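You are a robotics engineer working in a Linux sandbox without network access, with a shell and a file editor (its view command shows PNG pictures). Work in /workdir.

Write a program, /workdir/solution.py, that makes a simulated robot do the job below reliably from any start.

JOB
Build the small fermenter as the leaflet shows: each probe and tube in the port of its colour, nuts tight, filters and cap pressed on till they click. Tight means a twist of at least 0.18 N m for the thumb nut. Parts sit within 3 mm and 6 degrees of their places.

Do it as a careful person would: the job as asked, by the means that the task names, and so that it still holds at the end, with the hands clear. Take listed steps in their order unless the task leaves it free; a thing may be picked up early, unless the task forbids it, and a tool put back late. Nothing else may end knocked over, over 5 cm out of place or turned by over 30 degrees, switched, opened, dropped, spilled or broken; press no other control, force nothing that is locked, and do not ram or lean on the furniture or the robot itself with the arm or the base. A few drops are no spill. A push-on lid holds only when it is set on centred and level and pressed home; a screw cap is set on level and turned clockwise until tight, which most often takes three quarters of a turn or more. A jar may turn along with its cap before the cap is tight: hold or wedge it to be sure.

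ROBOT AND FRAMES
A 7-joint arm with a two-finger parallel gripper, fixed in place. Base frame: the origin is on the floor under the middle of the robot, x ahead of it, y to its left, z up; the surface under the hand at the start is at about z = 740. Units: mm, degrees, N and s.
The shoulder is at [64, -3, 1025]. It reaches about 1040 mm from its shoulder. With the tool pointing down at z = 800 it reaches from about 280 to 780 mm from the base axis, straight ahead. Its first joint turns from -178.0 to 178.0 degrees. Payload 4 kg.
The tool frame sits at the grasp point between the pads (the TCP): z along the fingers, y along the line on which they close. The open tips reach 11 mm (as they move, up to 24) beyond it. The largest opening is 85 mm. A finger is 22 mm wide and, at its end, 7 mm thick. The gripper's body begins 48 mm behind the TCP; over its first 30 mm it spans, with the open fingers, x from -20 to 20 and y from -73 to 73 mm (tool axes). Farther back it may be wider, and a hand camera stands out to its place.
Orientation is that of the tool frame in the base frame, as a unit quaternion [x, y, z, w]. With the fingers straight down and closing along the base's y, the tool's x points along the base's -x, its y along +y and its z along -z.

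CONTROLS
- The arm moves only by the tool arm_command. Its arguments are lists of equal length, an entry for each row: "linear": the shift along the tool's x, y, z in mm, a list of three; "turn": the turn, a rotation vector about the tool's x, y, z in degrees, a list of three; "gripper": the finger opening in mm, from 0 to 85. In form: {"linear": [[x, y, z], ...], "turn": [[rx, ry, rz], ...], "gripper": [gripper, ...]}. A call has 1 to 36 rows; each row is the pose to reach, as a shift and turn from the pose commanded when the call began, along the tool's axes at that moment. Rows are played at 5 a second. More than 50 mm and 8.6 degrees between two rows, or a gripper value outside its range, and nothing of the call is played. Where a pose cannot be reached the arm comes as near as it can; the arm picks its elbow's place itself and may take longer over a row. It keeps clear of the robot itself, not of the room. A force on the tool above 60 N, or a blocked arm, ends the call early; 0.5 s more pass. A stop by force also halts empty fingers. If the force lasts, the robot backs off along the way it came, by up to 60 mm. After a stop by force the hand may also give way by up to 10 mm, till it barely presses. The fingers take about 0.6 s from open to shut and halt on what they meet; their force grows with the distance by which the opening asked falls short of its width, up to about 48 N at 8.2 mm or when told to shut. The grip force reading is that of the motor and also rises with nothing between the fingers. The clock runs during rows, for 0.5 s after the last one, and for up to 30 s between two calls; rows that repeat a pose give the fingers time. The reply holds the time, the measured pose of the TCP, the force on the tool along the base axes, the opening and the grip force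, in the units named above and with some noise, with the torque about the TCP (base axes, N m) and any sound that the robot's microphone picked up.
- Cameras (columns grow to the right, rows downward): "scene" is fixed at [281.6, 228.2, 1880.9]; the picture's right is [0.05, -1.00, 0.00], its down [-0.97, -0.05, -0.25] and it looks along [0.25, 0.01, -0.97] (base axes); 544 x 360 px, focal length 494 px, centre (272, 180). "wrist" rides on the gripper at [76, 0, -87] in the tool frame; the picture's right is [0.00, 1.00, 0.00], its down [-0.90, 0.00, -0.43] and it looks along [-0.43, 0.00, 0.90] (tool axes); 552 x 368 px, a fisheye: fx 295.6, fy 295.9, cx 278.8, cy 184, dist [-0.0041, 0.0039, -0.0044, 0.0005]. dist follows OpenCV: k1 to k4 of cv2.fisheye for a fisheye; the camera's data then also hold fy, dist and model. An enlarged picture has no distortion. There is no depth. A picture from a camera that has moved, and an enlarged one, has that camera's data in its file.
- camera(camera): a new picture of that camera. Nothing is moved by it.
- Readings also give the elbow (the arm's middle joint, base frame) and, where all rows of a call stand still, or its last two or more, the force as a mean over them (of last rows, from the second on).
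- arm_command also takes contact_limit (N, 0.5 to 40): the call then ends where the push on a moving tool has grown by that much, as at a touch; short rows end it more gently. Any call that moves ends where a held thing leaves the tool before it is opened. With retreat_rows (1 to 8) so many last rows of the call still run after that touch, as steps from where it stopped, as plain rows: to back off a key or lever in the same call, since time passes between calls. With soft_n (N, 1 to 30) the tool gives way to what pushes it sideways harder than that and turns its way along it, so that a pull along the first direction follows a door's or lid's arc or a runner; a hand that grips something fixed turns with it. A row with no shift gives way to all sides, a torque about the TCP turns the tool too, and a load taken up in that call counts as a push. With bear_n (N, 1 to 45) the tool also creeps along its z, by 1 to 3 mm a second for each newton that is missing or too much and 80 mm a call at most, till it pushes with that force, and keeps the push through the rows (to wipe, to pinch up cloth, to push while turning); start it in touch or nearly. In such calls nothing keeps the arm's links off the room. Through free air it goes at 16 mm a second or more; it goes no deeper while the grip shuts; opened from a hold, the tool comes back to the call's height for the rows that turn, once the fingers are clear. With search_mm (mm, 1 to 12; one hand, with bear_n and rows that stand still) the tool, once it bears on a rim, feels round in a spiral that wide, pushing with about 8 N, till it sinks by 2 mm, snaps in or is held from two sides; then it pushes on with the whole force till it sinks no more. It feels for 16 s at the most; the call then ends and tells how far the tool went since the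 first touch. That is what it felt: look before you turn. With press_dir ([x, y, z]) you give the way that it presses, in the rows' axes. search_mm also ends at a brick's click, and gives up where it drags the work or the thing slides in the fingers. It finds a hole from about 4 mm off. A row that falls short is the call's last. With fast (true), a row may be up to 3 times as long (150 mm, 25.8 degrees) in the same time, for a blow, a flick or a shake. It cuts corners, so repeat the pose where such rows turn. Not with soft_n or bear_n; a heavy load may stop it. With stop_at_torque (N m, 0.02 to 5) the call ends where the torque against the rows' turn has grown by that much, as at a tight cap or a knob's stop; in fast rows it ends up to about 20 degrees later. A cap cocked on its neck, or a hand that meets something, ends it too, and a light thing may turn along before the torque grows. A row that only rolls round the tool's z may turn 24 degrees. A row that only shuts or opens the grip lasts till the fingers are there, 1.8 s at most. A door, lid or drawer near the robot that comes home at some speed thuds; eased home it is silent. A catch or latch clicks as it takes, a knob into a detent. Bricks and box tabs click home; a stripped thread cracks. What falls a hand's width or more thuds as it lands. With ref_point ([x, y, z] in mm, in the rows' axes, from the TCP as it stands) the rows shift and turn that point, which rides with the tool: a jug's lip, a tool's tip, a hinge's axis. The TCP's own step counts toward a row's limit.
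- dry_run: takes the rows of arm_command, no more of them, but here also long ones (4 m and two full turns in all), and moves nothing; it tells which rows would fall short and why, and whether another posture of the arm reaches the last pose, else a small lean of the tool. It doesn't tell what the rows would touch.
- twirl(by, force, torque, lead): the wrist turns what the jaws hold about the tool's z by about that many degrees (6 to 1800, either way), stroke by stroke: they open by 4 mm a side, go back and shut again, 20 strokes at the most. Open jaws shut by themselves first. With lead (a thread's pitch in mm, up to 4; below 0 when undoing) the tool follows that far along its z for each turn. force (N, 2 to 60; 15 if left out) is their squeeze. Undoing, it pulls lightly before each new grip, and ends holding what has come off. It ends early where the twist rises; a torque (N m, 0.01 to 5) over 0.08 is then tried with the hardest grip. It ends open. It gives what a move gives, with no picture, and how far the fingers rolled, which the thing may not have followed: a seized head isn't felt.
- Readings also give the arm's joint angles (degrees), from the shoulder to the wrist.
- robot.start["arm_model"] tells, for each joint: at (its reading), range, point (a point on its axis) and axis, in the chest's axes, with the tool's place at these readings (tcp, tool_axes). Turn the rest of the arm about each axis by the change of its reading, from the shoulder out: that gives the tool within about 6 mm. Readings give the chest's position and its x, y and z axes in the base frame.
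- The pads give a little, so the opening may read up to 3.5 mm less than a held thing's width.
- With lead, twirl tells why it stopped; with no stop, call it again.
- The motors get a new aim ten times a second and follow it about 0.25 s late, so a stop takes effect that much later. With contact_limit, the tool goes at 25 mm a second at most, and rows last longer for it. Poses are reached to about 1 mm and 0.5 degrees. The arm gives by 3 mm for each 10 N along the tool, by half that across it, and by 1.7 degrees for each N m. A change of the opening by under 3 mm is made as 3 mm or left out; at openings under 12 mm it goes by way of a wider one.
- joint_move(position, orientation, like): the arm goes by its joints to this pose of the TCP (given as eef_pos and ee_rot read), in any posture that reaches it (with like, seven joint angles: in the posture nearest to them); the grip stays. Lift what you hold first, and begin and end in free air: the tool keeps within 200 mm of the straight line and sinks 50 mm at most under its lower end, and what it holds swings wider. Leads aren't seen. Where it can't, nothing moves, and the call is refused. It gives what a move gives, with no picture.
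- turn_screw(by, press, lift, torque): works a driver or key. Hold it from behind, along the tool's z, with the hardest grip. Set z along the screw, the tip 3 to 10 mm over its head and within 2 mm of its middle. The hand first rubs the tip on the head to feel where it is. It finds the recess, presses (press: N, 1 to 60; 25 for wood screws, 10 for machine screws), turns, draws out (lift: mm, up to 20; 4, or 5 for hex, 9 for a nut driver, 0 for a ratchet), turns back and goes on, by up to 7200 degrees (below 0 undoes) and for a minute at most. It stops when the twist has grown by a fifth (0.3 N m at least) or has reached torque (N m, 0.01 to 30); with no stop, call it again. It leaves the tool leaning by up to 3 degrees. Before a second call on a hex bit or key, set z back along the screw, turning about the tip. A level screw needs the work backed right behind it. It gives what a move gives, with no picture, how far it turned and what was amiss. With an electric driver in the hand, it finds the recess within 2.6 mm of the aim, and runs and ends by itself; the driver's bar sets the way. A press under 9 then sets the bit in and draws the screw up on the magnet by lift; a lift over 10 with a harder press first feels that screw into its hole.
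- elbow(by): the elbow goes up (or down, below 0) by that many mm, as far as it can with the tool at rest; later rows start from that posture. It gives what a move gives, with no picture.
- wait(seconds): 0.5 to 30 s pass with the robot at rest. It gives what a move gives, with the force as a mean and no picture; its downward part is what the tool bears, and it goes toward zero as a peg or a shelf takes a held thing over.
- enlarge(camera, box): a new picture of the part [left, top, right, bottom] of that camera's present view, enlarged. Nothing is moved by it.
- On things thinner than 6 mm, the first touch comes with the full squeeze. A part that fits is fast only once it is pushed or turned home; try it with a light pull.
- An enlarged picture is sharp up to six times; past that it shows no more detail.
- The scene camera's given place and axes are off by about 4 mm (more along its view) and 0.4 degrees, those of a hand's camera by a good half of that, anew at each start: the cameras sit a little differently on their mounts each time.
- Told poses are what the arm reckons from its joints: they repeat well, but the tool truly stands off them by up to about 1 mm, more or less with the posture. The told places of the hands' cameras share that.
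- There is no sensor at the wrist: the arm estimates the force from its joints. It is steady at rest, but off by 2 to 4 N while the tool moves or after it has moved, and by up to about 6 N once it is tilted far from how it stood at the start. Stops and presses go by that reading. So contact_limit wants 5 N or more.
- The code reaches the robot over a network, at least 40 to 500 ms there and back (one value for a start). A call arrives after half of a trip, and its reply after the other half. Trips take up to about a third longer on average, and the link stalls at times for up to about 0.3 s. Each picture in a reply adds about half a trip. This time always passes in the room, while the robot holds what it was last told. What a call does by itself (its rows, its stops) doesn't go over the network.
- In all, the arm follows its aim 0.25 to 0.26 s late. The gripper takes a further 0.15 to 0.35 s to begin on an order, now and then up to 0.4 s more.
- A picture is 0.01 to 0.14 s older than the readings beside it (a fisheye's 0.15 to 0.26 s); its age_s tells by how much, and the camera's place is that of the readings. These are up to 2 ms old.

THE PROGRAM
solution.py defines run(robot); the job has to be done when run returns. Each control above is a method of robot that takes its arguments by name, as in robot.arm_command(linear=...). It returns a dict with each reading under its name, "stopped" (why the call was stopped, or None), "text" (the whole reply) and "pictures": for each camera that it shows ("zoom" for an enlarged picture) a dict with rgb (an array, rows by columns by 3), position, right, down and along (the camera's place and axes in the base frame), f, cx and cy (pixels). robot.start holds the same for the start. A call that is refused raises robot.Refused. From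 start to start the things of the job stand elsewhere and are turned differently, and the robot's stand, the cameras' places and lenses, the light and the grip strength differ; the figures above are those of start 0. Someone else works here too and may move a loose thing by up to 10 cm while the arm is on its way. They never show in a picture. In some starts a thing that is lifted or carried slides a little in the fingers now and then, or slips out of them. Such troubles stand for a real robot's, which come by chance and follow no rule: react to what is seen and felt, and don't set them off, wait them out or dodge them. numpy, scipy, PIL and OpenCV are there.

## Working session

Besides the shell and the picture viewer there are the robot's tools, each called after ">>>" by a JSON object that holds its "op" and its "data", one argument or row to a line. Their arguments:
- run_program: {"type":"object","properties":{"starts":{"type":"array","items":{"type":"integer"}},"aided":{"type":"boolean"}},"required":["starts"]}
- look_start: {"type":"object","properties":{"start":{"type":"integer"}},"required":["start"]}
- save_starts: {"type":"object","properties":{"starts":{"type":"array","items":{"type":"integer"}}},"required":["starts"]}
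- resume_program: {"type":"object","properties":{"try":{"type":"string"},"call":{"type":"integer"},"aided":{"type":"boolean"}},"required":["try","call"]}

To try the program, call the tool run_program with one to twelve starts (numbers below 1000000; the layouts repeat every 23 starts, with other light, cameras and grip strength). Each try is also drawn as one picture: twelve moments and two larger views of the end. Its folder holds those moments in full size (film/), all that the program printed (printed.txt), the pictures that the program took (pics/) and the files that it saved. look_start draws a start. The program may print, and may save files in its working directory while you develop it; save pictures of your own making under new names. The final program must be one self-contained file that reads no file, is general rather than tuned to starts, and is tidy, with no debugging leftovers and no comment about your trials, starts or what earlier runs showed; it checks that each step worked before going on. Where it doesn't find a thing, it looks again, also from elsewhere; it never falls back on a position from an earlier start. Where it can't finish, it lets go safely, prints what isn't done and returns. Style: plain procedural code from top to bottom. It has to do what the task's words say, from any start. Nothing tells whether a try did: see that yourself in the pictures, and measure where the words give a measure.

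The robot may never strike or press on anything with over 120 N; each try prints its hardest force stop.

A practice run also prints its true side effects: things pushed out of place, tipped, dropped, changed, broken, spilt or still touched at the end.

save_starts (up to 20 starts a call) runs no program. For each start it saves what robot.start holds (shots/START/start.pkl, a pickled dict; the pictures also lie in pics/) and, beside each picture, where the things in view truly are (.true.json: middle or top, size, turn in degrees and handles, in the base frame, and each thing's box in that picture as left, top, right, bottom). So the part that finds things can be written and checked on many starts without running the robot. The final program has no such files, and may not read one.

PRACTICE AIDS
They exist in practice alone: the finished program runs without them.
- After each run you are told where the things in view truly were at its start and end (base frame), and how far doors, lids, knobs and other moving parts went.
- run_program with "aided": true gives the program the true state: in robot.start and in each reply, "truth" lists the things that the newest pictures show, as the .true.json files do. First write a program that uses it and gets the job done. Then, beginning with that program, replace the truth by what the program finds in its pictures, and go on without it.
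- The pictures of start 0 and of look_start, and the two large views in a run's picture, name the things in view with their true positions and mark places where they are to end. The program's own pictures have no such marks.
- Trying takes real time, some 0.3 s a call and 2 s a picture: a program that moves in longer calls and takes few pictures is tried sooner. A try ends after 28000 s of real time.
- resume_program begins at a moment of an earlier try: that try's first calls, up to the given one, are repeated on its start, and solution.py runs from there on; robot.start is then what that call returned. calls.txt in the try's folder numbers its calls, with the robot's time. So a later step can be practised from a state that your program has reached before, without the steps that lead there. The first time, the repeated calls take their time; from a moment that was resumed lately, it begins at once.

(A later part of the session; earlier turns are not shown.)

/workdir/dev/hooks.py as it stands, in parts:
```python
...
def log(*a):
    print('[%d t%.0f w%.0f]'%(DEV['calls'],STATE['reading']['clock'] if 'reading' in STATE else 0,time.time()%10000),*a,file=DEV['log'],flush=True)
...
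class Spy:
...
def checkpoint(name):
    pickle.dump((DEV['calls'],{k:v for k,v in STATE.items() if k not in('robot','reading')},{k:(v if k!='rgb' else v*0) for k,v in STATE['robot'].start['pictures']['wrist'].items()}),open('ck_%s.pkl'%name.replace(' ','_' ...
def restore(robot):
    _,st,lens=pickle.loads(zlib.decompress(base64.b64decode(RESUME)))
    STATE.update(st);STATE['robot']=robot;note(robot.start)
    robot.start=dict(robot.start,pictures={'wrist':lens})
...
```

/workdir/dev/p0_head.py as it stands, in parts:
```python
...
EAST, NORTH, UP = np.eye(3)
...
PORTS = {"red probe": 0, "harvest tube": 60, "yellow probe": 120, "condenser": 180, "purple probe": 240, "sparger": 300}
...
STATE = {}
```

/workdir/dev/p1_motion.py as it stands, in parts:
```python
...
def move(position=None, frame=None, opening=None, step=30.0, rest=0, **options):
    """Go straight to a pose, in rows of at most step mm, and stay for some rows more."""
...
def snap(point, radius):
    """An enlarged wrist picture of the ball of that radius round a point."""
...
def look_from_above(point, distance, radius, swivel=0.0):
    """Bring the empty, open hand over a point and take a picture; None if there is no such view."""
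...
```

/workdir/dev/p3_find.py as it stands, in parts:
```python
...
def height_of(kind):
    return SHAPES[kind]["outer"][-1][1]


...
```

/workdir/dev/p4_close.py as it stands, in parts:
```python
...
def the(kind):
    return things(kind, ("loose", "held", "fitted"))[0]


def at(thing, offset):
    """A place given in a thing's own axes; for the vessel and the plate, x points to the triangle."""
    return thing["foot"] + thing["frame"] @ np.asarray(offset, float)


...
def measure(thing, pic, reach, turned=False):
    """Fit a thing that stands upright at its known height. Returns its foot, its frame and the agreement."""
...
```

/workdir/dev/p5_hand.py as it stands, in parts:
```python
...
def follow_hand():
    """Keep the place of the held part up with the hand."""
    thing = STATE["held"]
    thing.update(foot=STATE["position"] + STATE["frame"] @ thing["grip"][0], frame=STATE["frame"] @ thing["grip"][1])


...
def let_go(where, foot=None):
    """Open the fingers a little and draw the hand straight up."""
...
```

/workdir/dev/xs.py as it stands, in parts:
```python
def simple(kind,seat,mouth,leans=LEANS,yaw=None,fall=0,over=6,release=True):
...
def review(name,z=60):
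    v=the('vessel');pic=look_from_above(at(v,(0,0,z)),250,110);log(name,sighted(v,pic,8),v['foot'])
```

```bash
cd /workdir && cat dev/p4_close.py dev/p5_hand.py dev/p6_job.py
```

```text
# ---------------------------------------------------------------- what stands where

def things(kind=None, where=("loose", "fitted")):
    return [t for t in STATE["things"] if t["where"] in where and kind in (None, t["kind"])]


def the(kind):
    return things(kind, ("loose", "held", "fitted"))[0]


def at(thing, offset):
    """A place given in a thing's own axes; for the vessel and the plate, x points to the triangle."""
    return thing["foot"] + thing["frame"] @ np.asarray(offset, float)


def yaw_of(thing):
    return bearing(thing["frame"][:, 0])


def columns_of(thing):
    """Upright tubes that together hold a thing."""
    kind = thing["kind"]
    if kind == "vessel":
        tubes = [((0, 0, 12), 0, 85), ((0, 0, 40), 0, 11), ((0, 0, 105), 50, 66)]
        tubes += [(polar(STUD_CIRCLE, a, 136), 0, 4) for a in STUDS]
    elif kind == "gasket":
        tubes = [((0, 0, 5), 52, 67)]
    else:
        tubes = [((0, 0, 13), 0, 22)] if kind == "impeller" else []
        tubes += [(polar(PORT_CIRCLE, a, 16), 0, 12) for a in PORTS.values()] if kind == "plate" else []
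        widest = 0
        for r, z in SHAPES[kind]["outer"][::-1]:
            if r > widest:
                tubes, widest = tubes + [((0, 0, z), 0, r)], r
    return [(*at(thing, top)[:2], inner, outer, at(thing, top)[2]) for top, inner, outer in tubes]


def obstacles(but=None):
    return STATE["fixtures"] + [c for thing in things() if thing is not but for c in columns_of(thing)]


# ---------------------------------------------------------------- measuring things from near by

SLIDING = np.eye(6)[[0, 1]]
SLIDING_AND_TURNING = np.eye(6)[[0, 1, 5]]
SLIDING_AND_TIPPING = np.eye(6)[[0, 1, 3, 4]]
KEYED = {"plate": 360, "vessel": 360, "impeller": 60}


def triangle(foot, frame, base, z):
    corners = [foot + frame @ corner for corner in ((base, 10, z), (base, -10, z), (base + 14, 0, z))]
    return np.vstack([segment(corners[i - 1], corners[i], 0.7) for i in range(3)])


def keyed_edges(kind, foot, frame):
    """The edges that tell how a thing is turned."""
    axis = frame[:, 2]
    if kind == "plate":
        edges = [circle(foot + frame @ polar(STUD_CIRCLE, a, 10), 4.7, axis, 0.7) for a in STUDS]
        edges += [circle(foot + frame @ polar(PORT_CIRCLE, a, 16), 8.5, axis, 2.0) for a in PORTS.values()]
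        return np.vstack(edges + [triangle(foot, frame, 63.5, 10)])
    if kind == "vessel":
        edges = [circle(foot + frame @ polar(STUD_CIRCLE, a, z), r, axis, 0.7) for a in STUDS
                 for r, z in ((2.8, 136), (4, 134.8))]
        return np.vstack(edges + [triangle(foot, frame, 65.2, 12.2)])
    return np.vstack([segment(foot + frame @ spin(a) @ (13, side, 13), foot + frame @ spin(a) @ (22, side, 13))
                      for a in range(0, 360, 60) for side in (-0.8, 0.8)])


def model_of(kind, pic, others=()):
    """The function that gives a part's edges as this picture would show them, with other things in the way."""
    solids = [(SHAPES[t["kind"]], t["foot"], t["frame"][:, 2]) for t in others]
    racked = kind in RACK and the(kind)["where"] == "loose"

    def model(foot, frame, eye):
        edges = outline(SHAPES[kind], foot, frame[:, 2], eye)
        if kind in KEYED:
            edges = np.vstack([edges, unhidden(keyed_edges(kind, foot, frame), eye, [(SHAPES[kind], foot, frame[:, 2])])])
        clear = unhidden(edges[edges[:, 2] > TABLE + RACK_TOP] if racked else edges, eye, solids)
        if kind != pic["held"] or radius_of(kind) > 30:
            clear = clear[sample(fingers_mask(pic), project(pic, clear[:, :3])) > 0.5]
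        return clear if len(clear) >= 10 else edges
    return model


def neighbours(thing, pic):
    """The things that may hide part of this one in a picture."""
    sight = unit(pic["position"] - thing["foot"])
    near = []
    for other in things(where=("loose", "held", "fitted")):
        offset = at(other, (0, 0, height_of(other["kind"]) / 2)) - thing["foot"]
        if other is not thing and np.linalg.norm(np.cross(offset, sight)) < radius_of(thing["kind"]) + 100:
            near.append(other)
    return near


def colour_share(pic, kind, foot, frame):
    """How much of a part's face has the colour that it should have."""
    if "patch" not in SHAPES[kind]:
        return 1.0
    inner, outer, z, colour = SHAPES[kind]["patch"]
    points = np.vstack([circle(foot + z * frame[:, 2], r, frame[:, 2]) for r in np.linspace(inner, outer, 4)[1:]])
    points = in_view(pic, points)[:, :3]
    return float(colour_match(sample(pic["rgb"], project(pic, points)), colour).mean()) if len(points) else 0.0


def best_yaw(pic, kind, foot):
    blur = max(1.0, 1.2 * pixels_per_mm(pic, foot))
    return max(np.arange(0, KEYED[kind], 1.5), key=lambda a: agreement(pic, keyed_edges(kind, foot, spin(a)), blur))


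def measure(thing, pic, reach, turned=False):
    """Fit a thing that stands upright at its known height. Returns its foot, its frame and the agreement."""
    kind, foot, frame = thing["kind"], thing["foot"], spin(yaw_of(thing))
    model = model_of(kind, pic, neighbours(thing, pic))
    if kind in RACK:
        return fit(pic, model, foot, frame, SLIDING_AND_TIPPING, [4, 4, 0.2, 0.2], reach)
    if kind not in KEYED:
        return fit(pic, model, foot, frame, SLIDING, [5, 5], reach)
    if turned:
        foot = fit(pic, lambda f, r, eye: outline(SHAPES[kind], f, UP, eye), foot, frame, SLIDING, [5, 5], reach)[0]
        frame, reach = spin(best_yaw(pic, kind, foot)), 3
    return fit(pic, model, foot, frame, SLIDING_AND_TURNING, [5, 5, 5], reach)


def sighted(thing, pic, reach, turned=False):
    """Measure a thing in a picture and, if it is really there, keep its place."""
    foot, frame, score = measure(thing, pic, reach, turned)
    if score < 0.3 or colour_share(pic, thing["kind"], foot, frame) < 0.3:
        return False
    thing.update(foot=foot, frame=frame)
    return True


def snap_of(thing, margin):
    kind = thing["kind"]
    return snap(at(thing, (0, 0, 0.6 * height_of(kind))), max(radius_of(kind), 0.35 * height_of(kind)) + margin)


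def nearest_picture(pics, point):
    return min(pics, key=lambda pic: np.linalg.norm(project(pic, point) - np.array(pic["rgb"].shape[1::-1]) * (0.5, 0.42)))


def stand_columns(pic, gasket):
    """Where the rails of the gasket's stand run out under it."""
    points = np.array([at(gasket, polar(r, a)) for r in (36, 42, 47, 71, 76) for a in range(0, 360, 4)])
    rails = colour_match(sample(pic["rgb"], project(pic, points)), "white") > 0.5
    return [(x, y, 0, 2.5, z) for x, y, z in points[rails]]


def survey(swivel=0.0):
    """Look over the whole mat and take stock of all that is not yet fitted."""
    near, far, right, left = STATE["mat"]
    ys = np.linspace(right + 135, left - 135, 4)
    spots = [(near + 140, y) for y in ys] + [(far - 105, y) for y in ys[::-1]]
    pics = [pic for pic in (look_from_above((x, y, TABLE + 10), 400, 205, swivel) for x, y in spots) if pic]
    STATE["things"] = things(where=("fitted",))
    fitted = [thing["kind"] for thing in things()]
    if not set(RACK) & set(fitted):
        STATE["rack"] = find_rack(pics)[1:]
    origin, yaw = STATE["rack"]
    STATE["things"] += [dict(kind=kind, foot=origin + spin(yaw) @ (*hole, 0), frame=LEVEL, where="loose")
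                        for kind, hole in RACK.items() if kind not in fitted]
    STATE["fixtures"] = [(*(origin + spin(yaw) @ (v, u, 0))[:2], 0, 30, TABLE + RACK_TOP)
                         for v in (3, 45) for u in (-75, -37, 0, 37, 75)]
    for kind, count in LOOSE.items():
        for _, foot in candidates(pics, kind, (near - 10, far + 25, right - 10, left + 10), count - fitted.count(kind)):
            thing, pic = dict(kind=kind, foot=foot, frame=LEVEL, where="loose"), nearest_picture(pics, foot)
            STATE["things"].append(thing)
            sighted(thing, pic, 6, turned=True)
            STATE["fixtures"] += stand_columns(pic, thing) if kind == "gasket" else []


def seek(thing):
    """Look for a thing round the place where it was last seen, from above; true if it is found."""
    kind, (x, y, _) = thing["kind"], thing["foot"]
    pic = look_from_above(at(thing, (0, 0, height_of(kind) / 2)), 330 + radius_of(kind), 150 + radius_of(kind))
    if pic is None or kind in RACK:
        return pic is not None and sighted(thing, snap_of(thing, 25), 15)
    for _, foot in candidates([pic], kind, (x - 125, x + 125, y - 125, y + 125), 2, but=thing):
        guess = dict(thing, foot=foot)
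        thing["where"] = "sought"
        found = sighted(guess, snap_of(guess, 15), 8, turned=True)
        thing["where"] = guess["where"]
        if found:
            thing.update(guess)
            return True
    return False


def calibrate():
    """Find how the wrist camera truly sits, from views of the head plate from several sides."""
    plate, views = the("plate"), []
    marks = np.array([polar(STUD_CIRCLE, a, 10) for a in (0, *STUDS)] + [polar(PORT_CIRCLE, a, 16) for a in PORTS.values()])
    for distance, swivel in ((320, 0), (190, 0), (200, 75), (320, 75), (200, -75), (320, -75), (180, 35), (180, -35)):
        pic = look_from_above(at(plate, (0, 0, 10)), distance, 100, swivel)
        if pic is not None:
            foot, frame, score = fit(pic, lambda f, r, eye: keyed_edges("plate", f, r), plate["foot"], plate["frame"],
                                     np.eye(6), [5, 5, 5, 1, 1, 2], 10)
            if score > 0.5:
                views.append((pic, project(pic, foot + marks @ frame.T)))
            else:
                views.clear()
                seek(plate)
    if len(views) < 4:
        return False

    def misfit(x):
        parts = [x[:6] / (2.5, 2.5, 3.5, 0.3, 0.3, 0.3), [(x[8] - TABLE) / 0.7], x[10:] / 0.25]
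        for (pic, uv), slack in zip(views, x[10:].reshape(-1, 3)):
            parts.append((project(corrected(pic, x[:6]), x[6:9] + slack + marks @ spin(x[9]).T) - uv).ravel() / 0.3)
        return np.concatenate(parts)

    best = least_squares(misfit, np.r_[np.zeros(6), plate["foot"], yaw_of(plate), np.zeros(3 * len(views))]).x
    if np.abs(best[10:]).max() > 1.5:
        return False
    STATE["correction"] = best[:6]
    plate.update(foot=np.array([best[6], best[7], TABLE]), frame=spin(best[9]))
    return True


# ---------------------------------------------------------------- choosing a grip

def grip_pose(kind, foot, heading, lean, offset):
    """The pose of the hand that holds an upright part there; offset shifts the part along the tool's x and y."""
    width, low = GRIPS[kind]
    frame, slope = hand_frame(heading, lean), np.sin(np.radians(lean))
    across = offset[0] - np.clip(25 * slope, -6.5, 6.5)
    crossing = low + 11 * abs(slope) + across * slope
    return foot + crossing * UP - frame @ (across, offset[1], tip_depth(width)), frame


def pose_cost(position, frame, opening, rise, columns, wanted=5.0):
    """How poor a pose is, for the arm there and higher up, and for the room that is left round the hand."""
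    cost = max(awkwardness(position, frame), awkwardness(position + rise * UP, frame))
    if cost == np.inf:
        return cost
    room = hand_clearance(position, frame, opening, columns)
    return cost + (max(0.0, wanted - room) / 1.2) ** 2 + max(0.0, 15 - room) / 30 if room > 0.5 else np.inf


def plan_grip(thing, seat, rise, leans, yaw=None, fall=0.0):
    """The best way to take a part and bring it to a seat that it enters from rise mm higher; None if there is none.

    A keyed part has to arrive with a given yaw. With fall, the hand may stay up to that far over the seat."""
    kind, columns = thing["kind"], obstacles(but=thing)
    width = GRIPS[kind][0]
    headings = np.arange(0, 360, 10.0)
    takes = headings
    if kind == "impeller":
        takes = yaw_of(thing) + 90 + np.arange(0, 360, 60.0)
    elif yaw is not None:
        takes = headings - yaw + yaw_of(thing)
    offsets = [(0, 59.5), (0, -59.5)] if kind == "gasket" else [(0, 0)] if kind in KEYED else [(0, 0), (3.5, 0), (-3.5, 0)]
    lift = RACK_TOP + 20 if kind in RACK else 50.0
    best = dict(cost=np.inf)
    for lean, offset in itertools.product(leans, offsets):
        base = (lean / 14) ** 2 + (0.6 if lean < 0 else 0.0) + (offset[0] / 3) ** 2
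        if base >= best["cost"]:
            continue
        taking = np.array([pose_cost(*grip_pose(kind, thing["foot"], h, lean, offset), width + 14, lift, columns)
                           for h in takes])
        if base + taking.min() >= best["cost"]:
            continue
        for height in np.arange(0, fall + 1, 3.0):
            giving = np.array([pose_cost(*grip_pose(kind, seat + height * UP, h, lean, offset), width + 6,
                                         rise - height + 10, columns) for h in headings])
            i, j = (np.argmin(taking), np.argmin(giving)) if yaw is None else [np.argmin(taking + giving)] * 2
            cost = base + taking[i] + giving[j] + height / 8
            if cost < best["cost"]:
                best = dict(cost=cost, lean=lean, offset=offset, take=takes[i], give=headings[j], fall=height)
    return best if best["cost"] < np.inf else None


# ---------------------------------------------------------------- taking and holding

def feel(position, frame=None, limit=8.0, step=4.0):
    """Move gently to a pose; true if it is reached without meeting anything."""
    return not move(position, frame, step=step, contact_limit=limit)["stopped"]


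def set_opening(opening):
    move(opening=opening)
    return STATE["reading"]["opening"]


def follow_hand():
    """Keep the place of the held part up with the hand."""
    thing = STATE["held"]
    thing.update(foot=STATE["position"] + STATE["frame"] @ thing["grip"][0], frame=STATE["frame"] @ thing["grip"][1])


def note_grip(thing, foot, frame):
    thing.update(foot=foot, frame=frame, grip=(STATE["frame"].T @ (foot - STATE["position"]), STATE["frame"].T @ frame))


def take(thing, plan):
    """Go over a part, look at it once more and shut the fingers on it; false if it is no longer as planned."""
    kind, before, yaw = thing["kind"], thing["foot"], yaw_of(thing)
    width, low = GRIPS[kind]
    position, frame = grip_pose(kind, before, plan["take"], plan["lean"], plan["offset"])
    over = position + (height_of(kind) - low + 22) * UP
    travel(over, frame, opening=min(85.0, width + 14))
    if not sighted(thing, snap_of(thing, 14), 10, turned=kind == "impeller"):
        return False
    turned = wrap((yaw_of(thing) - yaw) * 360 / KEYED[kind]) * KEYED[kind] / 360 if kind in KEYED else 0.0
    if span(before, thing["foot"]) > 7 or abs(turned) > 6:
        return False
    middle = at(thing, (0, 0, low + 8))
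    position, frame = grip_pose(kind, np.r_[middle[:2], thing["foot"][2]], plan["take"] + turned, plan["lean"], plan["offset"])
    move(position + (height_of(kind) - low + 6) * UP, frame, step=10.0)
    if not feel(position, step=5.0) and STATE["position"][2] > position[2] + 2.5:
        move(over, step=15.0)
        return False
    move(position, rest=1)
    if not width - 4.5 < set_opening(max(0.0, width - 10)) < width + 2:
        set_opening(width + 14)
        move(over, step=15.0)
        return False
    STATE["held"], thing["where"] = thing, "held"
    note_grip(thing, thing["foot"], thing["frame"])
    thing["grip"][0][1] += plan["offset"][1] - (STATE["frame"].T @ (middle - STATE["position"]))[1]
    return True


def check_load():
    """Measure how the held part now sits between the fingers; false if it isn't seen there."""
    thing = STATE["held"]
    follow_hand()
    kind, (x, y, z) = thing["kind"], STATE["frame"].T
    arm = thing["foot"] - STATE["position"] - tip_depth(GRIPS[kind][0]) * z + 8 * z
    freedoms = [np.r_[x, 0, 0, 0], np.r_[y, 0, 0, 0], np.r_[z, 0, 0, 0]]
    freedoms += [np.r_[np.cross(np.radians(axis), arm), axis] for axis in (x, y)]
    spreads = [0.3, 0.3, 0.3, 0.2, 0.4]
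    if kind == "plate":
        freedoms, spreads = freedoms + [np.r_[0, 0, 0, UP]], spreads + [1.0]
    pic = snap(at(thing, (0, 0, height_of(kind) / 2)), max(radius_of(kind), 0.4 * height_of(kind)) + 12)
    foot, frame, score = fit(pic, model_of(kind, pic), thing["foot"], thing["frame"], freedoms, spreads, 0)
    if score < 0.3:
        return False
    if kind in RACK or kind in ('plate','gasket'): note_grip(thing, foot, frame)
    return True


def carrying_pose(foot, heading, lean, yaw=None):
    """The pose of the hand that puts the held part upright on a place."""
    place, axes = STATE["held"]["grip"]
    frame = hand_frame(heading, lean)
    frame = Rotation.align_vectors([UP], [frame @ axes[:, 2]])[0].as_matrix() @ frame
    if yaw is not None:
        frame = spin(yaw - bearing(frame @ axes[:, 0])) @ frame
    return foot - frame @ place, frame


def height_over(seat):
    follow_hand()
    return STATE["held"]["foot"][2] - seat[2]


def let_go(where, foot=None):
    """Open the fingers a little and draw the hand straight up."""
    thing = STATE["held"]
    follow_hand()
    width, low = GRIPS[thing["kind"]]
    set_opening(width + 6)
    STATE["held"] = None
    thing.update(where=where, frame=spin(yaw_of(thing)), foot=thing["foot"] if foot is None else foot)
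    move(STATE["aim"] + (height_of(thing["kind"]) - low + 12) * UP, step=10.0)


# ---------------------------------------------------------------- the job

LEANS = (0, 5, 10, -8, 15, 20, -16, 25, 30, 35, 40)


def begin(robot):
    """Take the first readings, find the mat and all parts, and calibrate the wrist camera."""
    STATE.update(robot=robot, opening=85.0, correction=np.zeros(6), held=None, things=[], fixtures=[],
                 mat=(200.0, 740.0, -240.0, 600.0))
    note(robot.start)
    adopt_reading()
    lens = robot.start["pictures"]["wrist"]
    STATE["camera_place"] = STATE["frame"].T @ (lens["position"] - STATE["position"])
    STATE["camera_axes"] = STATE["frame"].T @ np.array([lens["right"], lens["down"], lens["along"]]).T
    travel((400.0, 170.0, 1180.0), hand_frame(0, 26), opening=85.0)
    find_mat(enlarged((0, 0, *lens["rgb"].shape[1::-1])))
    survey()
    if not (calibrate() or calibrate()):
        raise RuntimeError("the head plate could not be measured")
```

```bash
cd /workdir && cat dev/hooks.py dev/build.py dev/xs.py dev/x2.py dev/x1.py dev/dl.py; cat mont.py
```

```text
# ================= dev hooks =================
import pickle,time,base64,zlib
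np.set_printoptions(legacy='1.25',suppress=True,linewidth=200,precision=2)
DEV=dict(calls=CALL0,n=0,log=open('log.txt','w'))
def log(*a):
    print('[%d t%.0f w%.0f]'%(DEV['calls'],STATE['reading']['clock'] if 'reading' in STATE else 0,time.time()%10000),*a,file=DEV['log'],flush=True)
def tilt(F): return np.degrees(F[:2,2])
class Spy:
    def __init__(s,r): s._r=r;s.Refused=r.Refused;s.start=r.start
    def __getattr__(s,name):
        f=getattr(s._r,name)
        def g(**k):
            DEV['calls']+=1
            try: r=f(**k)
            except s._r.Refused as e:
                DEV['calls']-=1;log('REFUSED',name,str(e)[:300]);raise
            ex={a:b for a,b in k.items() if a not in('linear','turn','gripper','position','orientation','like','box','camera')}
            txt=[l for l in r['text'].split('\n') if l and l.split(':')[0] not in('clock','eef_pos','ee_rot','force','moment','opening','grip_force','joint angles','elbow','chest position','chest axes','mean force') and not l.startswith('joints allow')]
            if name!='enlarge' and (ex or r['stopped'] or 'sound' in r['text'] or VERBOSE):
                log('   ',name,ex,'pos',np.array(r['eef_pos']),'F',r['force'],'M',r.get('moment'),'op',r['opening'],' | '.join(txt)[:400])
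            return r
        return g
_fit=fit
def fit(pic,model,foot,frame,*a,**k):
    f,F,s=_fit(pic,model,foot,frame,*a,**k)
    DEV['n']+=1;n=DEV['calls']
    im=pic['rgb'].copy()
    for u in project(pic,model(f,F,pic['position'])[:,:3])-.5:
        if abs(u).max()<5000:cv2.circle(im,(int(u[0]*8),int(u[1]*8)),5,(255,0,255),-1,cv2.LINE_AA,3)
    cv2.imwrite('f%03d_%03d.jpg'%(n,DEV['n']),im[...,::-1],[1,92])
    log('  fit f%03d_%03d'%(n,DEV['n']),f,'d',f-foot,'tilt',tilt(F),'yaw %.1f s %.2f'%(bearing(F[:,0]),s))
    return f,F,s
_enl=enlarged
def enlarged(box):
    p=_enl(box)
    q=dict(p,rgb=cv2.imencode('.jpg',p['rgb'],[1,97])[1],tcp=STATE['position'],F=STATE['frame'],things=STATE['things'],white=STATE.get('white'),corr=STATE['correction'])
    pickle.dump(q,open('q%03d.pkl'%DEV['calls'],'wb'));return p
def checkpoint(name):
    pickle.dump((DEV['calls'],{k:v for k,v in STATE.items() if k not in('robot','reading')},{k:(v if k!='rgb' else v*0) for k,v in STATE['robot'].start['pictures']['wrist'].items()}),open('ck_%s.pkl'%name.replace(' ','_'),'wb'));log('== checkpoint',name)
def restore(robot):
    _,st,lens=pickle.loads(zlib.decompress(base64.b64decode(RESUME)))
    STATE.update(st);STATE['robot']=robot;note(robot.start)
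    robot.start=dict(robot.start,pictures={'wrist':lens})
def traced(name,show=lambda r:r):
    f=globals()[name]
    def g(*a,**k):
        t=time.time();r=f(*a,**k);log(name,*[x['kind'] if isinstance(x,dict) and 'kind' in x else x for x in a if isinstance(x,str) or isinstance(x,dict) and 'kind' in x],'->',show(r),'%.1fs'%(time.time()-t));return r
    globals()[name]=g
traced('plan_grip',lambda r:r and {k:(round(float(v),1) if k!='offset' else v) for k,v in r.items()})
traced('take');traced('seek');traced('set_opening')
traced('calibrate',lambda r:(r,STATE['correction']))
traced('check_load',lambda r:(r,STATE['held']['grip'][0],Rotation.from_matrix(STATE['held']['grip'][1]).apply([0,0,1])*57.3))
traced('survey',lambda r:[(t['kind'],t['foot'][:2].round()) for t in STATE['things']])
"""build.py [exp.py] [checkpoint.pkl] : dev build.  build.py final : clean build"""
import sys,glob,pickle,base64,zlib
src=''.join(open(f).read() for f in sorted(glob.glob('/workdir/dev/p[0-9]_*.py')))
a=sys.argv[1:]
if a!=['final']:
    ck=[x for x in a if x.endswith('.pkl')];ex=[x for x in a if x.endswith('.py')]
    n=pickle.load(open(ck[0],'rb'))[0] if ck else 0
    n+=sum(int(x) for x in a if x.lstrip('-').isdigit())
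    src+='\nCALL0=%d\nVERBOSE=%d\nRESUME=%r\n'%(n,'v' in a,base64.b64encode(zlib.compress(open(ck[0],'rb').read())).decode() if ck else None)
    src+=open('/workdir/dev/hooks.py').read()+''.join(open(x).read() for x in ex)
    if ck: print("resume at call",n)
open('/workdir/solution.py','w').write(src.rstrip('\n')+'\n')
compile(src,'solution.py','exec')
def simple(kind,seat,mouth,leans=LEANS,yaw=None,fall=0,over=6,release=True):
    thing=min(things(kind,('loose',)),key=lambda t:span(t['foot'],SHOULDER))
    plan=plan_grip(thing,seat,mouth+10,leans,yaw,fall)
    if not take(thing,plan):
        seek(thing);plan=plan_grip(thing,seat,mouth+10,leans,yaw,fall);assert take(thing,plan)
    check_load()
    move(STATE['aim']+(45 if kind in RACK else 25)*UP,step=8.,rest=2);check_load()
    travel(*carrying_pose(seat+(mouth+12)*UP,plan['give'],plan['lean'],yaw));check_load()
    move(*carrying_pose(seat+(mouth+4)*UP,plan['give'],plan['lean'],yaw),step=5.,rest=1)
    ok=feel(*carrying_pose(seat+(plan['fall'] if plan['fall'] else -over)*UP,plan['give'],plan['lean'],yaw),step=3.)
    log('reached',ok,'height',height_over(seat),thing['foot'])
    move(rest=3);log('rest',height_over(seat),STATE['reading']['force'],STATE['reading'].get('mean force'))
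    if release: let_go('fitted',np.array(seat))
    return thing
def review(name,z=60):
    v=the('vessel');pic=look_from_above(at(v,(0,0,z)),250,110);log(name,sighted(v,pic,8),v['foot'])
def press(name,n,**o):
    r=move(rest=o.pop('rest',10),bear_n=n,press_dir=(STATE['aim_frame'].T@-UP).tolist(),**o);follow_hand();log('pressed',name,n,STATE['held']['foot'],r.get('mean force'))
def run(robot):
    robot=Spy(robot);restore(robot)
    v=the('plate');log(v['foot'])
    for kind,depth in (('purple probe',74),('yellow probe',74),('red probe',74),('condenser',29),('harvest tube',83),('sparger',98)):
        seat=at(v,polar(37,PORTS[kind],16-depth))
        t=simple(kind,seat,depth,over=3,release=False)
        if kind in('purple probe','condenser','sparger'):
            press(kind,15);press(kind,30)
        pic=snap(seat+depth*UP,30);cv2.imwrite('g_%s.jpg'%kind[:3],pic['rgb'][...,::-1])
        let_go('fitted',np.r_[seat[:2],t['foot'][2]])
    review('probes',130);checkpoint('probes')
def simple(kind,seat,mouth,leans=LEANS,yaw=None,fall=0,over=6,release=True):
    thing=things(kind,('loose',))[0]
    plan=plan_grip(thing,seat,mouth+10,leans,yaw,fall)
    if not take(thing,plan):
        seek(thing);plan=plan_grip(thing,seat,mouth+10,leans,yaw,fall);assert take(thing,plan)
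    check_load()
    move(STATE['aim']+(45 if kind in RACK else 25)*UP,step=8.,rest=2);check_load()
    travel(*carrying_pose(seat+(mouth+12)*UP,plan['give'],plan['lean'],yaw));check_load()
    move(*carrying_pose(seat+(mouth+4)*UP,plan['give'],plan['lean'],yaw),step=5.,rest=1)
    ok=feel(*carrying_pose(seat+(plan['fall'] if plan['fall'] else -over)*UP,plan['give'],plan['lean'],yaw),step=3.)
    log('reached',ok,'height',height_over(seat),thing['foot'])
    move(rest=3);log('rest',height_over(seat),STATE['reading']['force'],STATE['reading'].get('mean force'))
    if release: let_go('fitted',np.array(seat))
    return thing
def review(name,z=60):
    v=the('vessel');pic=look_from_above(at(v,(0,0,z)),250,110);log(name,sighted(v,pic,8),v['foot'])
def run(robot):
    robot=Spy(robot)
    begin(robot);checkpoint('begun')
    v=the('vessel');review('vessel');checkpoint('vessel')
    simple('shaft',at(v,(0,0,16)),24);review('shaft');checkpoint('shaft')
import pickle,glob,sys,time
sys.path.insert(0,'/workdir/dev')
from pk import sheet
for f in sorted(glob.glob('/workdir/dev/p[0-9]_*.py')): exec(compile(open(f).read(),f,'exec'))
np.set_printoptions(legacy='1.25',suppress=True,linewidth=200,precision=2)
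STARTS=[0,1,2,3,4,5,6,7,11,13,16,19]
def load(n):
    mat,pics,truths,sp=pickle.load(open('/workdir/data/s%d.pkl'%n,'rb'))
    T={}
    for p in pics: p.update(opening=85,held=None)
    for t in truths:
        for x in (t['things'] if isinstance(t,dict) else t or []): T[(x['name'],tuple(x['centre']))]=x
    return mat,pics,list(T.values())
def draw(pic,edges,up=2,im=None,col=(255,0,255)):
    im=cv2.resize(pic['rgb'],None,fx=up,fy=up,interpolation=cv2.INTER_CUBIC) if im is None else im
    for u in project(pic,edges[:,:3])*up-.5:
        if abs(u).max()<5000:cv2.circle(im,(int(u[0]*8),int(u[1]*8)),6,col,-1,cv2.LINE_AA,3)
    return im
STATE['camera_place']=np.array([75.65,0,-87.87]);STATE['camera_axes']=np.array([[0,1,0],[-.9028,0,-.4302],[-.4302,0,.9028]]).T
import sys
from PIL import Image, ImageDraw
def mont(files,out,cols=2,scale=1.0,label=True):
    ims=[Image.open(f).convert('RGB') for f in files]
    ims=[i.resize((int(i.width*scale),int(i.height*scale)),Image.LANCZOS) for i in ims]
    w=max(i.width for i in ims);h=max(i.height for i in ims)
    rows=(len(ims)+cols-1)//cols
    M=Image.new('RGB',(w*cols,h*rows))
    for k,i in enumerate(ims):
        M.paste(i,((k%cols)*w,(k//cols)*h))
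        if label: ImageDraw.Draw(M).text(((k%cols)*w+3,(k//cols)*h+3),'/'.join(files[k].split('/')[-3:])[-34:],fill=(255,255,0))
    M.save(out)
if __name__=='__main__':
    mont(sys.argv[4:],sys.argv[1],int(sys.argv[2]),float(sys.argv[3]))
```

```bash
cd /workdir && ls runs/021_start0 | head -80; cat runs/021_start0/log.txt | tail -40
```

```text
calls.txt
ck_probes.pkl
f218_001.jpg
f223_002.jpg
f225_003.jpg
f229_004.jpg
f242_005.jpg
f247_006.jpg
f249_007.jpg
f253_008.jpg
f264_009.jpg
f269_010.jpg
f271_011.jpg
f275_012.jpg
f286_013.jpg
f291_014.jpg
f293_015.jpg
f297_016.jpg
f310_017.jpg
f315_018.jpg
f317_019.jpg
f321_020.jpg
f332_021.jpg
f337_022.jpg
f339_023.jpg
f343_024.jpg
f356_025.jpg
film
film.png
g_con.jpg
g_har.jpg
g_pur.jpg
g_red.jpg
g_spa.jpg
g_yel.jpg
log.txt
pics
printed.txt
q218.pkl
q223.pkl
q225.pkl
q229.pkl
q235.pkl
q242.pkl
q247.pkl
q249.pkl
q253.pkl
q257.pkl
q264.pkl
q269.pkl
q271.pkl
q275.pkl
q279.pkl
q286.pkl
q291.pkl
q293.pkl
q297.pkl
q303.pkl
q310.pkl
q315.pkl
q317.pkl
q321.pkl
q325.pkl
q332.pkl
q337.pkl
q339.pkl
q343.pkl
q349.pkl
q356.pkl
solution.py
[302 t540 w8184]     arm_command {'bear_n': 30, 'press_dir': [-0.028267745590289692, -0.0008759921160709557, 0.9996000035999678]} pos [642.7 158.9 919.8] F [-7.3, -1.8, 28.9] M [-0.08, -0.27, -0.1] op 22.0 
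[302 t543 w8184] pressed condenser 30 [644.41 159.89 832.34] [-7.78, -1.7, 27.36]
[304 t546 w8191] set_opening -> 28.8 5.5s
[305 t547 w8196] plan_grip harvest tube -> {'cost': 5.1, 'lean': 0.0, 'offset': (0, 0), 'take': 0.0, 'give': 20.0, 'fall': 0.0} 3.2s
[310 t557 w8202]   fit f310_017 [670.38 -10.   745.  ] d [ 0.7  -1.97  0.  ] tilt [-0.12  0.13] yaw 0.0 s 0.53
[312 t559 w8204]     arm_command {'contact_limit': 8.0} pos [670.4 -10.  857.1] F [-0.7, 0.1, 0.0] M [-0.07, -0.31, -0.01] op 32.0 
[314 t563 w8205] set_opening -> 18.0 0.9s
[314 t563 w8205] take harvest tube -> True 8.9s
[315 t563 w8206]   fit f315_018 [668.17  -9.44 744.25] d [-2.21  0.75 -0.74] tilt [ 0.76 -0.48] yaw 0.0 s 0.36
[315 t563 w8206] check_load -> (True, array([ -1.83,  -1.21, 113.66]), array([  0.67,   0.54, -57.29])) 1.0s
[317 t566 w8209]   fit f317_019 [668.5   -9.29 788.84] d [ 0.76 -0.82 -0.4 ] tilt [ 0.14 -0.49] yaw 0.0 s 0.49
[317 t566 w8209] check_load -> (True, array([ -0.84,  -1.08, 113.89]), array([  0.03,   0.49, -57.3 ])) 1.0s
[321 t571 w8214]   fit f321_020 [581.58 130.74 878.39] d [-0.33 -1.08 -0.01] tilt [-0.33  0.22] yaw 19.8 s 0.48
[321 t571 w8214] check_load -> (True, array([ -0.74,  -1.03, 113.97]), array([ -0.04,   0.43, -57.3 ])) 0.9s
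[323 t572 w8221]     arm_command {'contact_limit': 8.0} pos [582.2 131.5 893.8] F [0.9, 0.6, 0.4] M [-0.11, 0.02, 0.01] op 18.0 
[323 t579 w8221] reached True height -3.1740207340487814 [582.02 131.21 779.83]
[324 t580 w8223] rest -2.7740207340486904 [1.0, 0.7, 0.4] [1.01, 0.62, 0.39]
[326 t582 w8226] set_opening -> 24.4 2.6s
[327 t583 w8229] plan_grip sparger -> {'cost': 7.2, 'lean': -8.0, 'offset': (3.5, 0), 'take': 130.0, 'give': 290.0, 'fall': 0.0} 2.3s
[332 t597 w8236]   fit f332_021 [720.65  10.34 745.  ] d [ 2.17 -3.94  0.  ] tilt [0.   0.48] yaw -0.0 s 0.56
[334 t598 w8238]     arm_command {'contact_limit': 8.0} pos [723.2   8.9 873.1] F [-0.2, 0.2, -0.3] M [-0.06, -0.17, -0.04] op 32.4 
[336 t602 w8239] set_opening -> 17.6 0.8s
[336 t602 w8239] take sparger -> True 9.8s
[337 t602 w8240]   fit f337_022 [721.09   8.93 744.1 ] d [-0.03 -1.8  -0.91] tilt [-0.1   0.87] yaw -0.0 s 0.42
[337 t602 w8240] check_load -> (True, array([ 20.05,  -1.46, 128.21]), array([ -7.48,   0.54, -56.81])) 1.0s
[339 t605 w8243]   fit f339_023 [720.42   9.09 788.34] d [-0.33  0.09 -0.5 ] tilt [0.08 0.49] yaw -0.1 s 0.53
[339 t605 w8243] check_load -> (True, array([ 20.77,  -1.21, 128.37]), array([ -7.89,   0.43, -56.75])) 0.9s
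[343 t621 w8257]   fit f343_024 [586.36 196.5  877.38] d [-0.84  1.04 -0.41] tilt [ 0.27 -0.35] yaw 159.8 s 0.63
[343 t621 w8257] check_load -> (True, array([ 19.28,  -1.03, 129.11]), array([ -7.44,   0.34, -56.81])) 1.0s
[345 t623 w8272]     arm_command {'contact_limit': 8.0} pos [586.5 198.8 895.4] F [2.8, 2.9, 0.7] M [0.0, 0.13, 0.06] op 17.6 
[345 t631 w8272] reached True height -3.1324899349457382 [587.48 197.05 764.87]
[346 t632 w8276] rest -3.3349515633244664 [1.8, 3.6, -0.1] [1.8, 3.7, -0.13]
[347 t632 w8285]     arm_command {'bear_n': 15, 'press_dir': [0.12983297271805633, -0.005920483901034921, 0.9915182030934027]} pos [586.8 198.6 894.1] F [-2.5, 0.9, 14.8] M [-0.14, 0.03, 0.0] op 17.6 
[347 t635 w8285] pressed sparger 15 [589.08 196.89 763.58] [-2.07, 1.26, 13.19]
[348 t635 w8294]     arm_command {'bear_n': 30, 'press_dir': [0.12965642477373474, 0.004133822245643438, 0.9915503633343767]} pos [587.4 198.7 891.2] F [-5.4, -1.7, 30.2] M [-0.05, 0.11, 0.0] op 17.6 
[348 t638 w8294] pressed sparger 30 [590.05 197.06 760.69] [-5.69, -1.55, 27.4]
[350 t640 w8302] set_opening -> 24.4 6.4s
[356 t651 w8312]   fit f356_025 [603.05 161.68 740.  ] d [0.3  0.03 0.  ] tilt [0. 0.] yaw 174.5 s 0.45
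[356 t651 w8312] probes False [602.76 161.65 740.  ]
[356 t651 w8312] == checkpoint probes
```

View /workdir/start0/pics/000_scene.png

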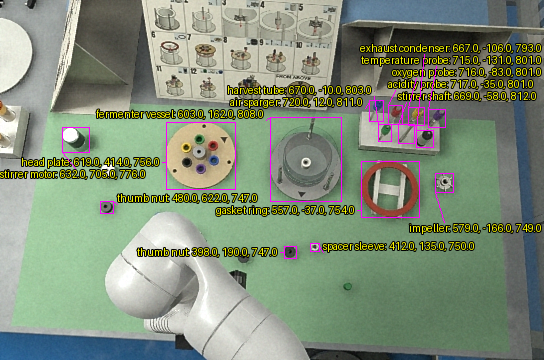

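```bash
cd /workdir && cat > dev/x2.py <<'E'
def press(name,n,**o):
    r=move(rest=o.pop('rest',10),bear_n=n,press_dir=(STATE['aim_frame'].T@-UP).tolist(),**o);follow_hand();log('pressed',name,n,STATE['held']['foot'],r.get('mean force'),r.get('sound'),list(r))
def run(robot):
    robot=Spy(robot);restore(robot)
    v=the('plate');log(v['foot'])
    for kind,z in (('purple probe',791),('yellow probe',791),('red probe',791),('condenser',835.5),('harvest tube',781),('sparger',765.5)):
        the(kind)['foot'][2]=z
    pic=look_from_above(at(v,(0,0,40)),200,70)
    for kind in PORTS:
        log(kind,the(kind)['foot'],measure(the(kind),pic,3))
    log('plate',measure(v,pic,3))
    seat=at(v,(0,0,20))
    t=simple('motor',seat,24,over=12,release=False)
    press('motor',10);press('motor',25)
    pic=snap(seat+15*UP,40);cv2.imwrite('g_motor.jpg',pic['rgb'][...,::-1])
    let_go('fitted',np.r_[seat[:2],t['foot'][2]+7])
    review('motor',130);checkpoint('motor')
    for kind,host in (('cap','harvest tube'),('white filter','condenser'),('blue filter','sparger')):
        h=the(host)
        seat=at(h,(0,0,height_of(host)-9))
        t=simple(kind,seat,10,over=1,release=False)
        pic=snap(seat+5*UP,25);cv2.imwrite('g_%s0.jpg'%kind[:3],pic['rgb'][...,::-1])
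        for n in (10,20,30,40): press(kind,n,rest=7)
        pic=snap(seat+5*UP,25);cv2.imwrite('g_%s.jpg'%kind[:3],pic['rgb'][...,::-1])
        let_go('fitted',seat)
        checkpoint(kind)
    review('end',130)
E
python dev/build.py dev/xs.py dev/x2.py runs/021_start0/ck_probes.pkl
```

```text
resume at call 356
```

>>> {"op": "resume_program", "data": {
  "try": "021_start0",
  "call": 356,
  "aided": true
}}

```text
start 0: the program ran to its end; ended at 850 s after 117 calls; force stops 0; side effects: none; picture: runs/022_start0/film.png
truly, at the start (base frame, mm): fermenter vessel middle [603.0, 162.0, 808.0], turned -96.0 degrees; stirrer shaft middle [669.0, -58.0, 812.0], turned -92.0 degrees; impeller middle [421.0, 414.0, 749.0], turned 115.0 degrees; impeller middle [579.0, -166.0, 749.0], turned -56.0 degrees; spacer sleeve middle [412.0, 135.0, 750.0], turned -161.0 degrees; gasket ring middle [557.0, -37.0, 754.0], turned -96.0 degrees; head plate middle [619.0, 414.0, 756.0], turned 38.0 degrees; air sparger middle [720.0, 12.0, 811.0], turned -92.0 degrees; harvest tube middle [670.0, -10.0, 803.0], turned -92.0 degrees; acidity probe middle [717.0, -35.0, 801.0], turned -92.0 degrees; oxygen probe middle [716.0, -83.0, 801.0], turned -92.0 degrees; temperature probe middle [715.0, -131.0, 801.0], turned -92.0 degrees; exhaust condenser middle [667.0, -106.0, 793.0], turned -92.0 degrees; stirrer motor middle [632.0, 705.0, 776.0], turned 111.0 degrees; thumb nut middle [398.0, 190.0, 747.0], turned 23.0 degrees; thumb nut middle [480.0, 622.0, 747.0], turned 14.0 degrees
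truly, at the end (base frame, mm): fermenter vessel middle [604.0, 162.0, 808.0], turned -96.0 degrees; head plate middle [604.0, 162.0, 866.0], turned -95.0 degrees; harvest tube middle [583.0, 131.0, 839.0], turned -72.0 degrees; acidity probe middle [568.0, 165.0, 847.0], turned 47.0 degrees; oxygen probe middle [621.0, 128.0, 847.0], turned -73.0 degrees; temperature probe middle [626.0, 191.0, 847.0], turned 10.0 degrees; exhaust condenser middle [642.0, 159.0, 883.0], turned -57.0 degrees; stirrer motor middle [604.0, 162.0, 897.0], turned 11.0 degrees; thumb nut middle [398.0, 190.0, 747.0], turned 23.0 degrees; thumb nut middle [480.0, 622.0, 747.0], turned 14.0 degrees; thumb nut middle [381.0, 295.0, 747.0], turned -172.0 degrees; air filter middle [589.0, 196.0, 901.0], turned 75.0 degrees; exhaust filter middle [642.0, 159.0, 935.0], turned 32.0 degrees; tube cap middle [583.0, 132.0, 897.0], turned 132.0 degrees; gasket rest middle [556.0, -37.0, 746.0], turned -96.0 degrees; probe holder middle [693.0, -58.0, 758.0], turned -92.0 degrees
```

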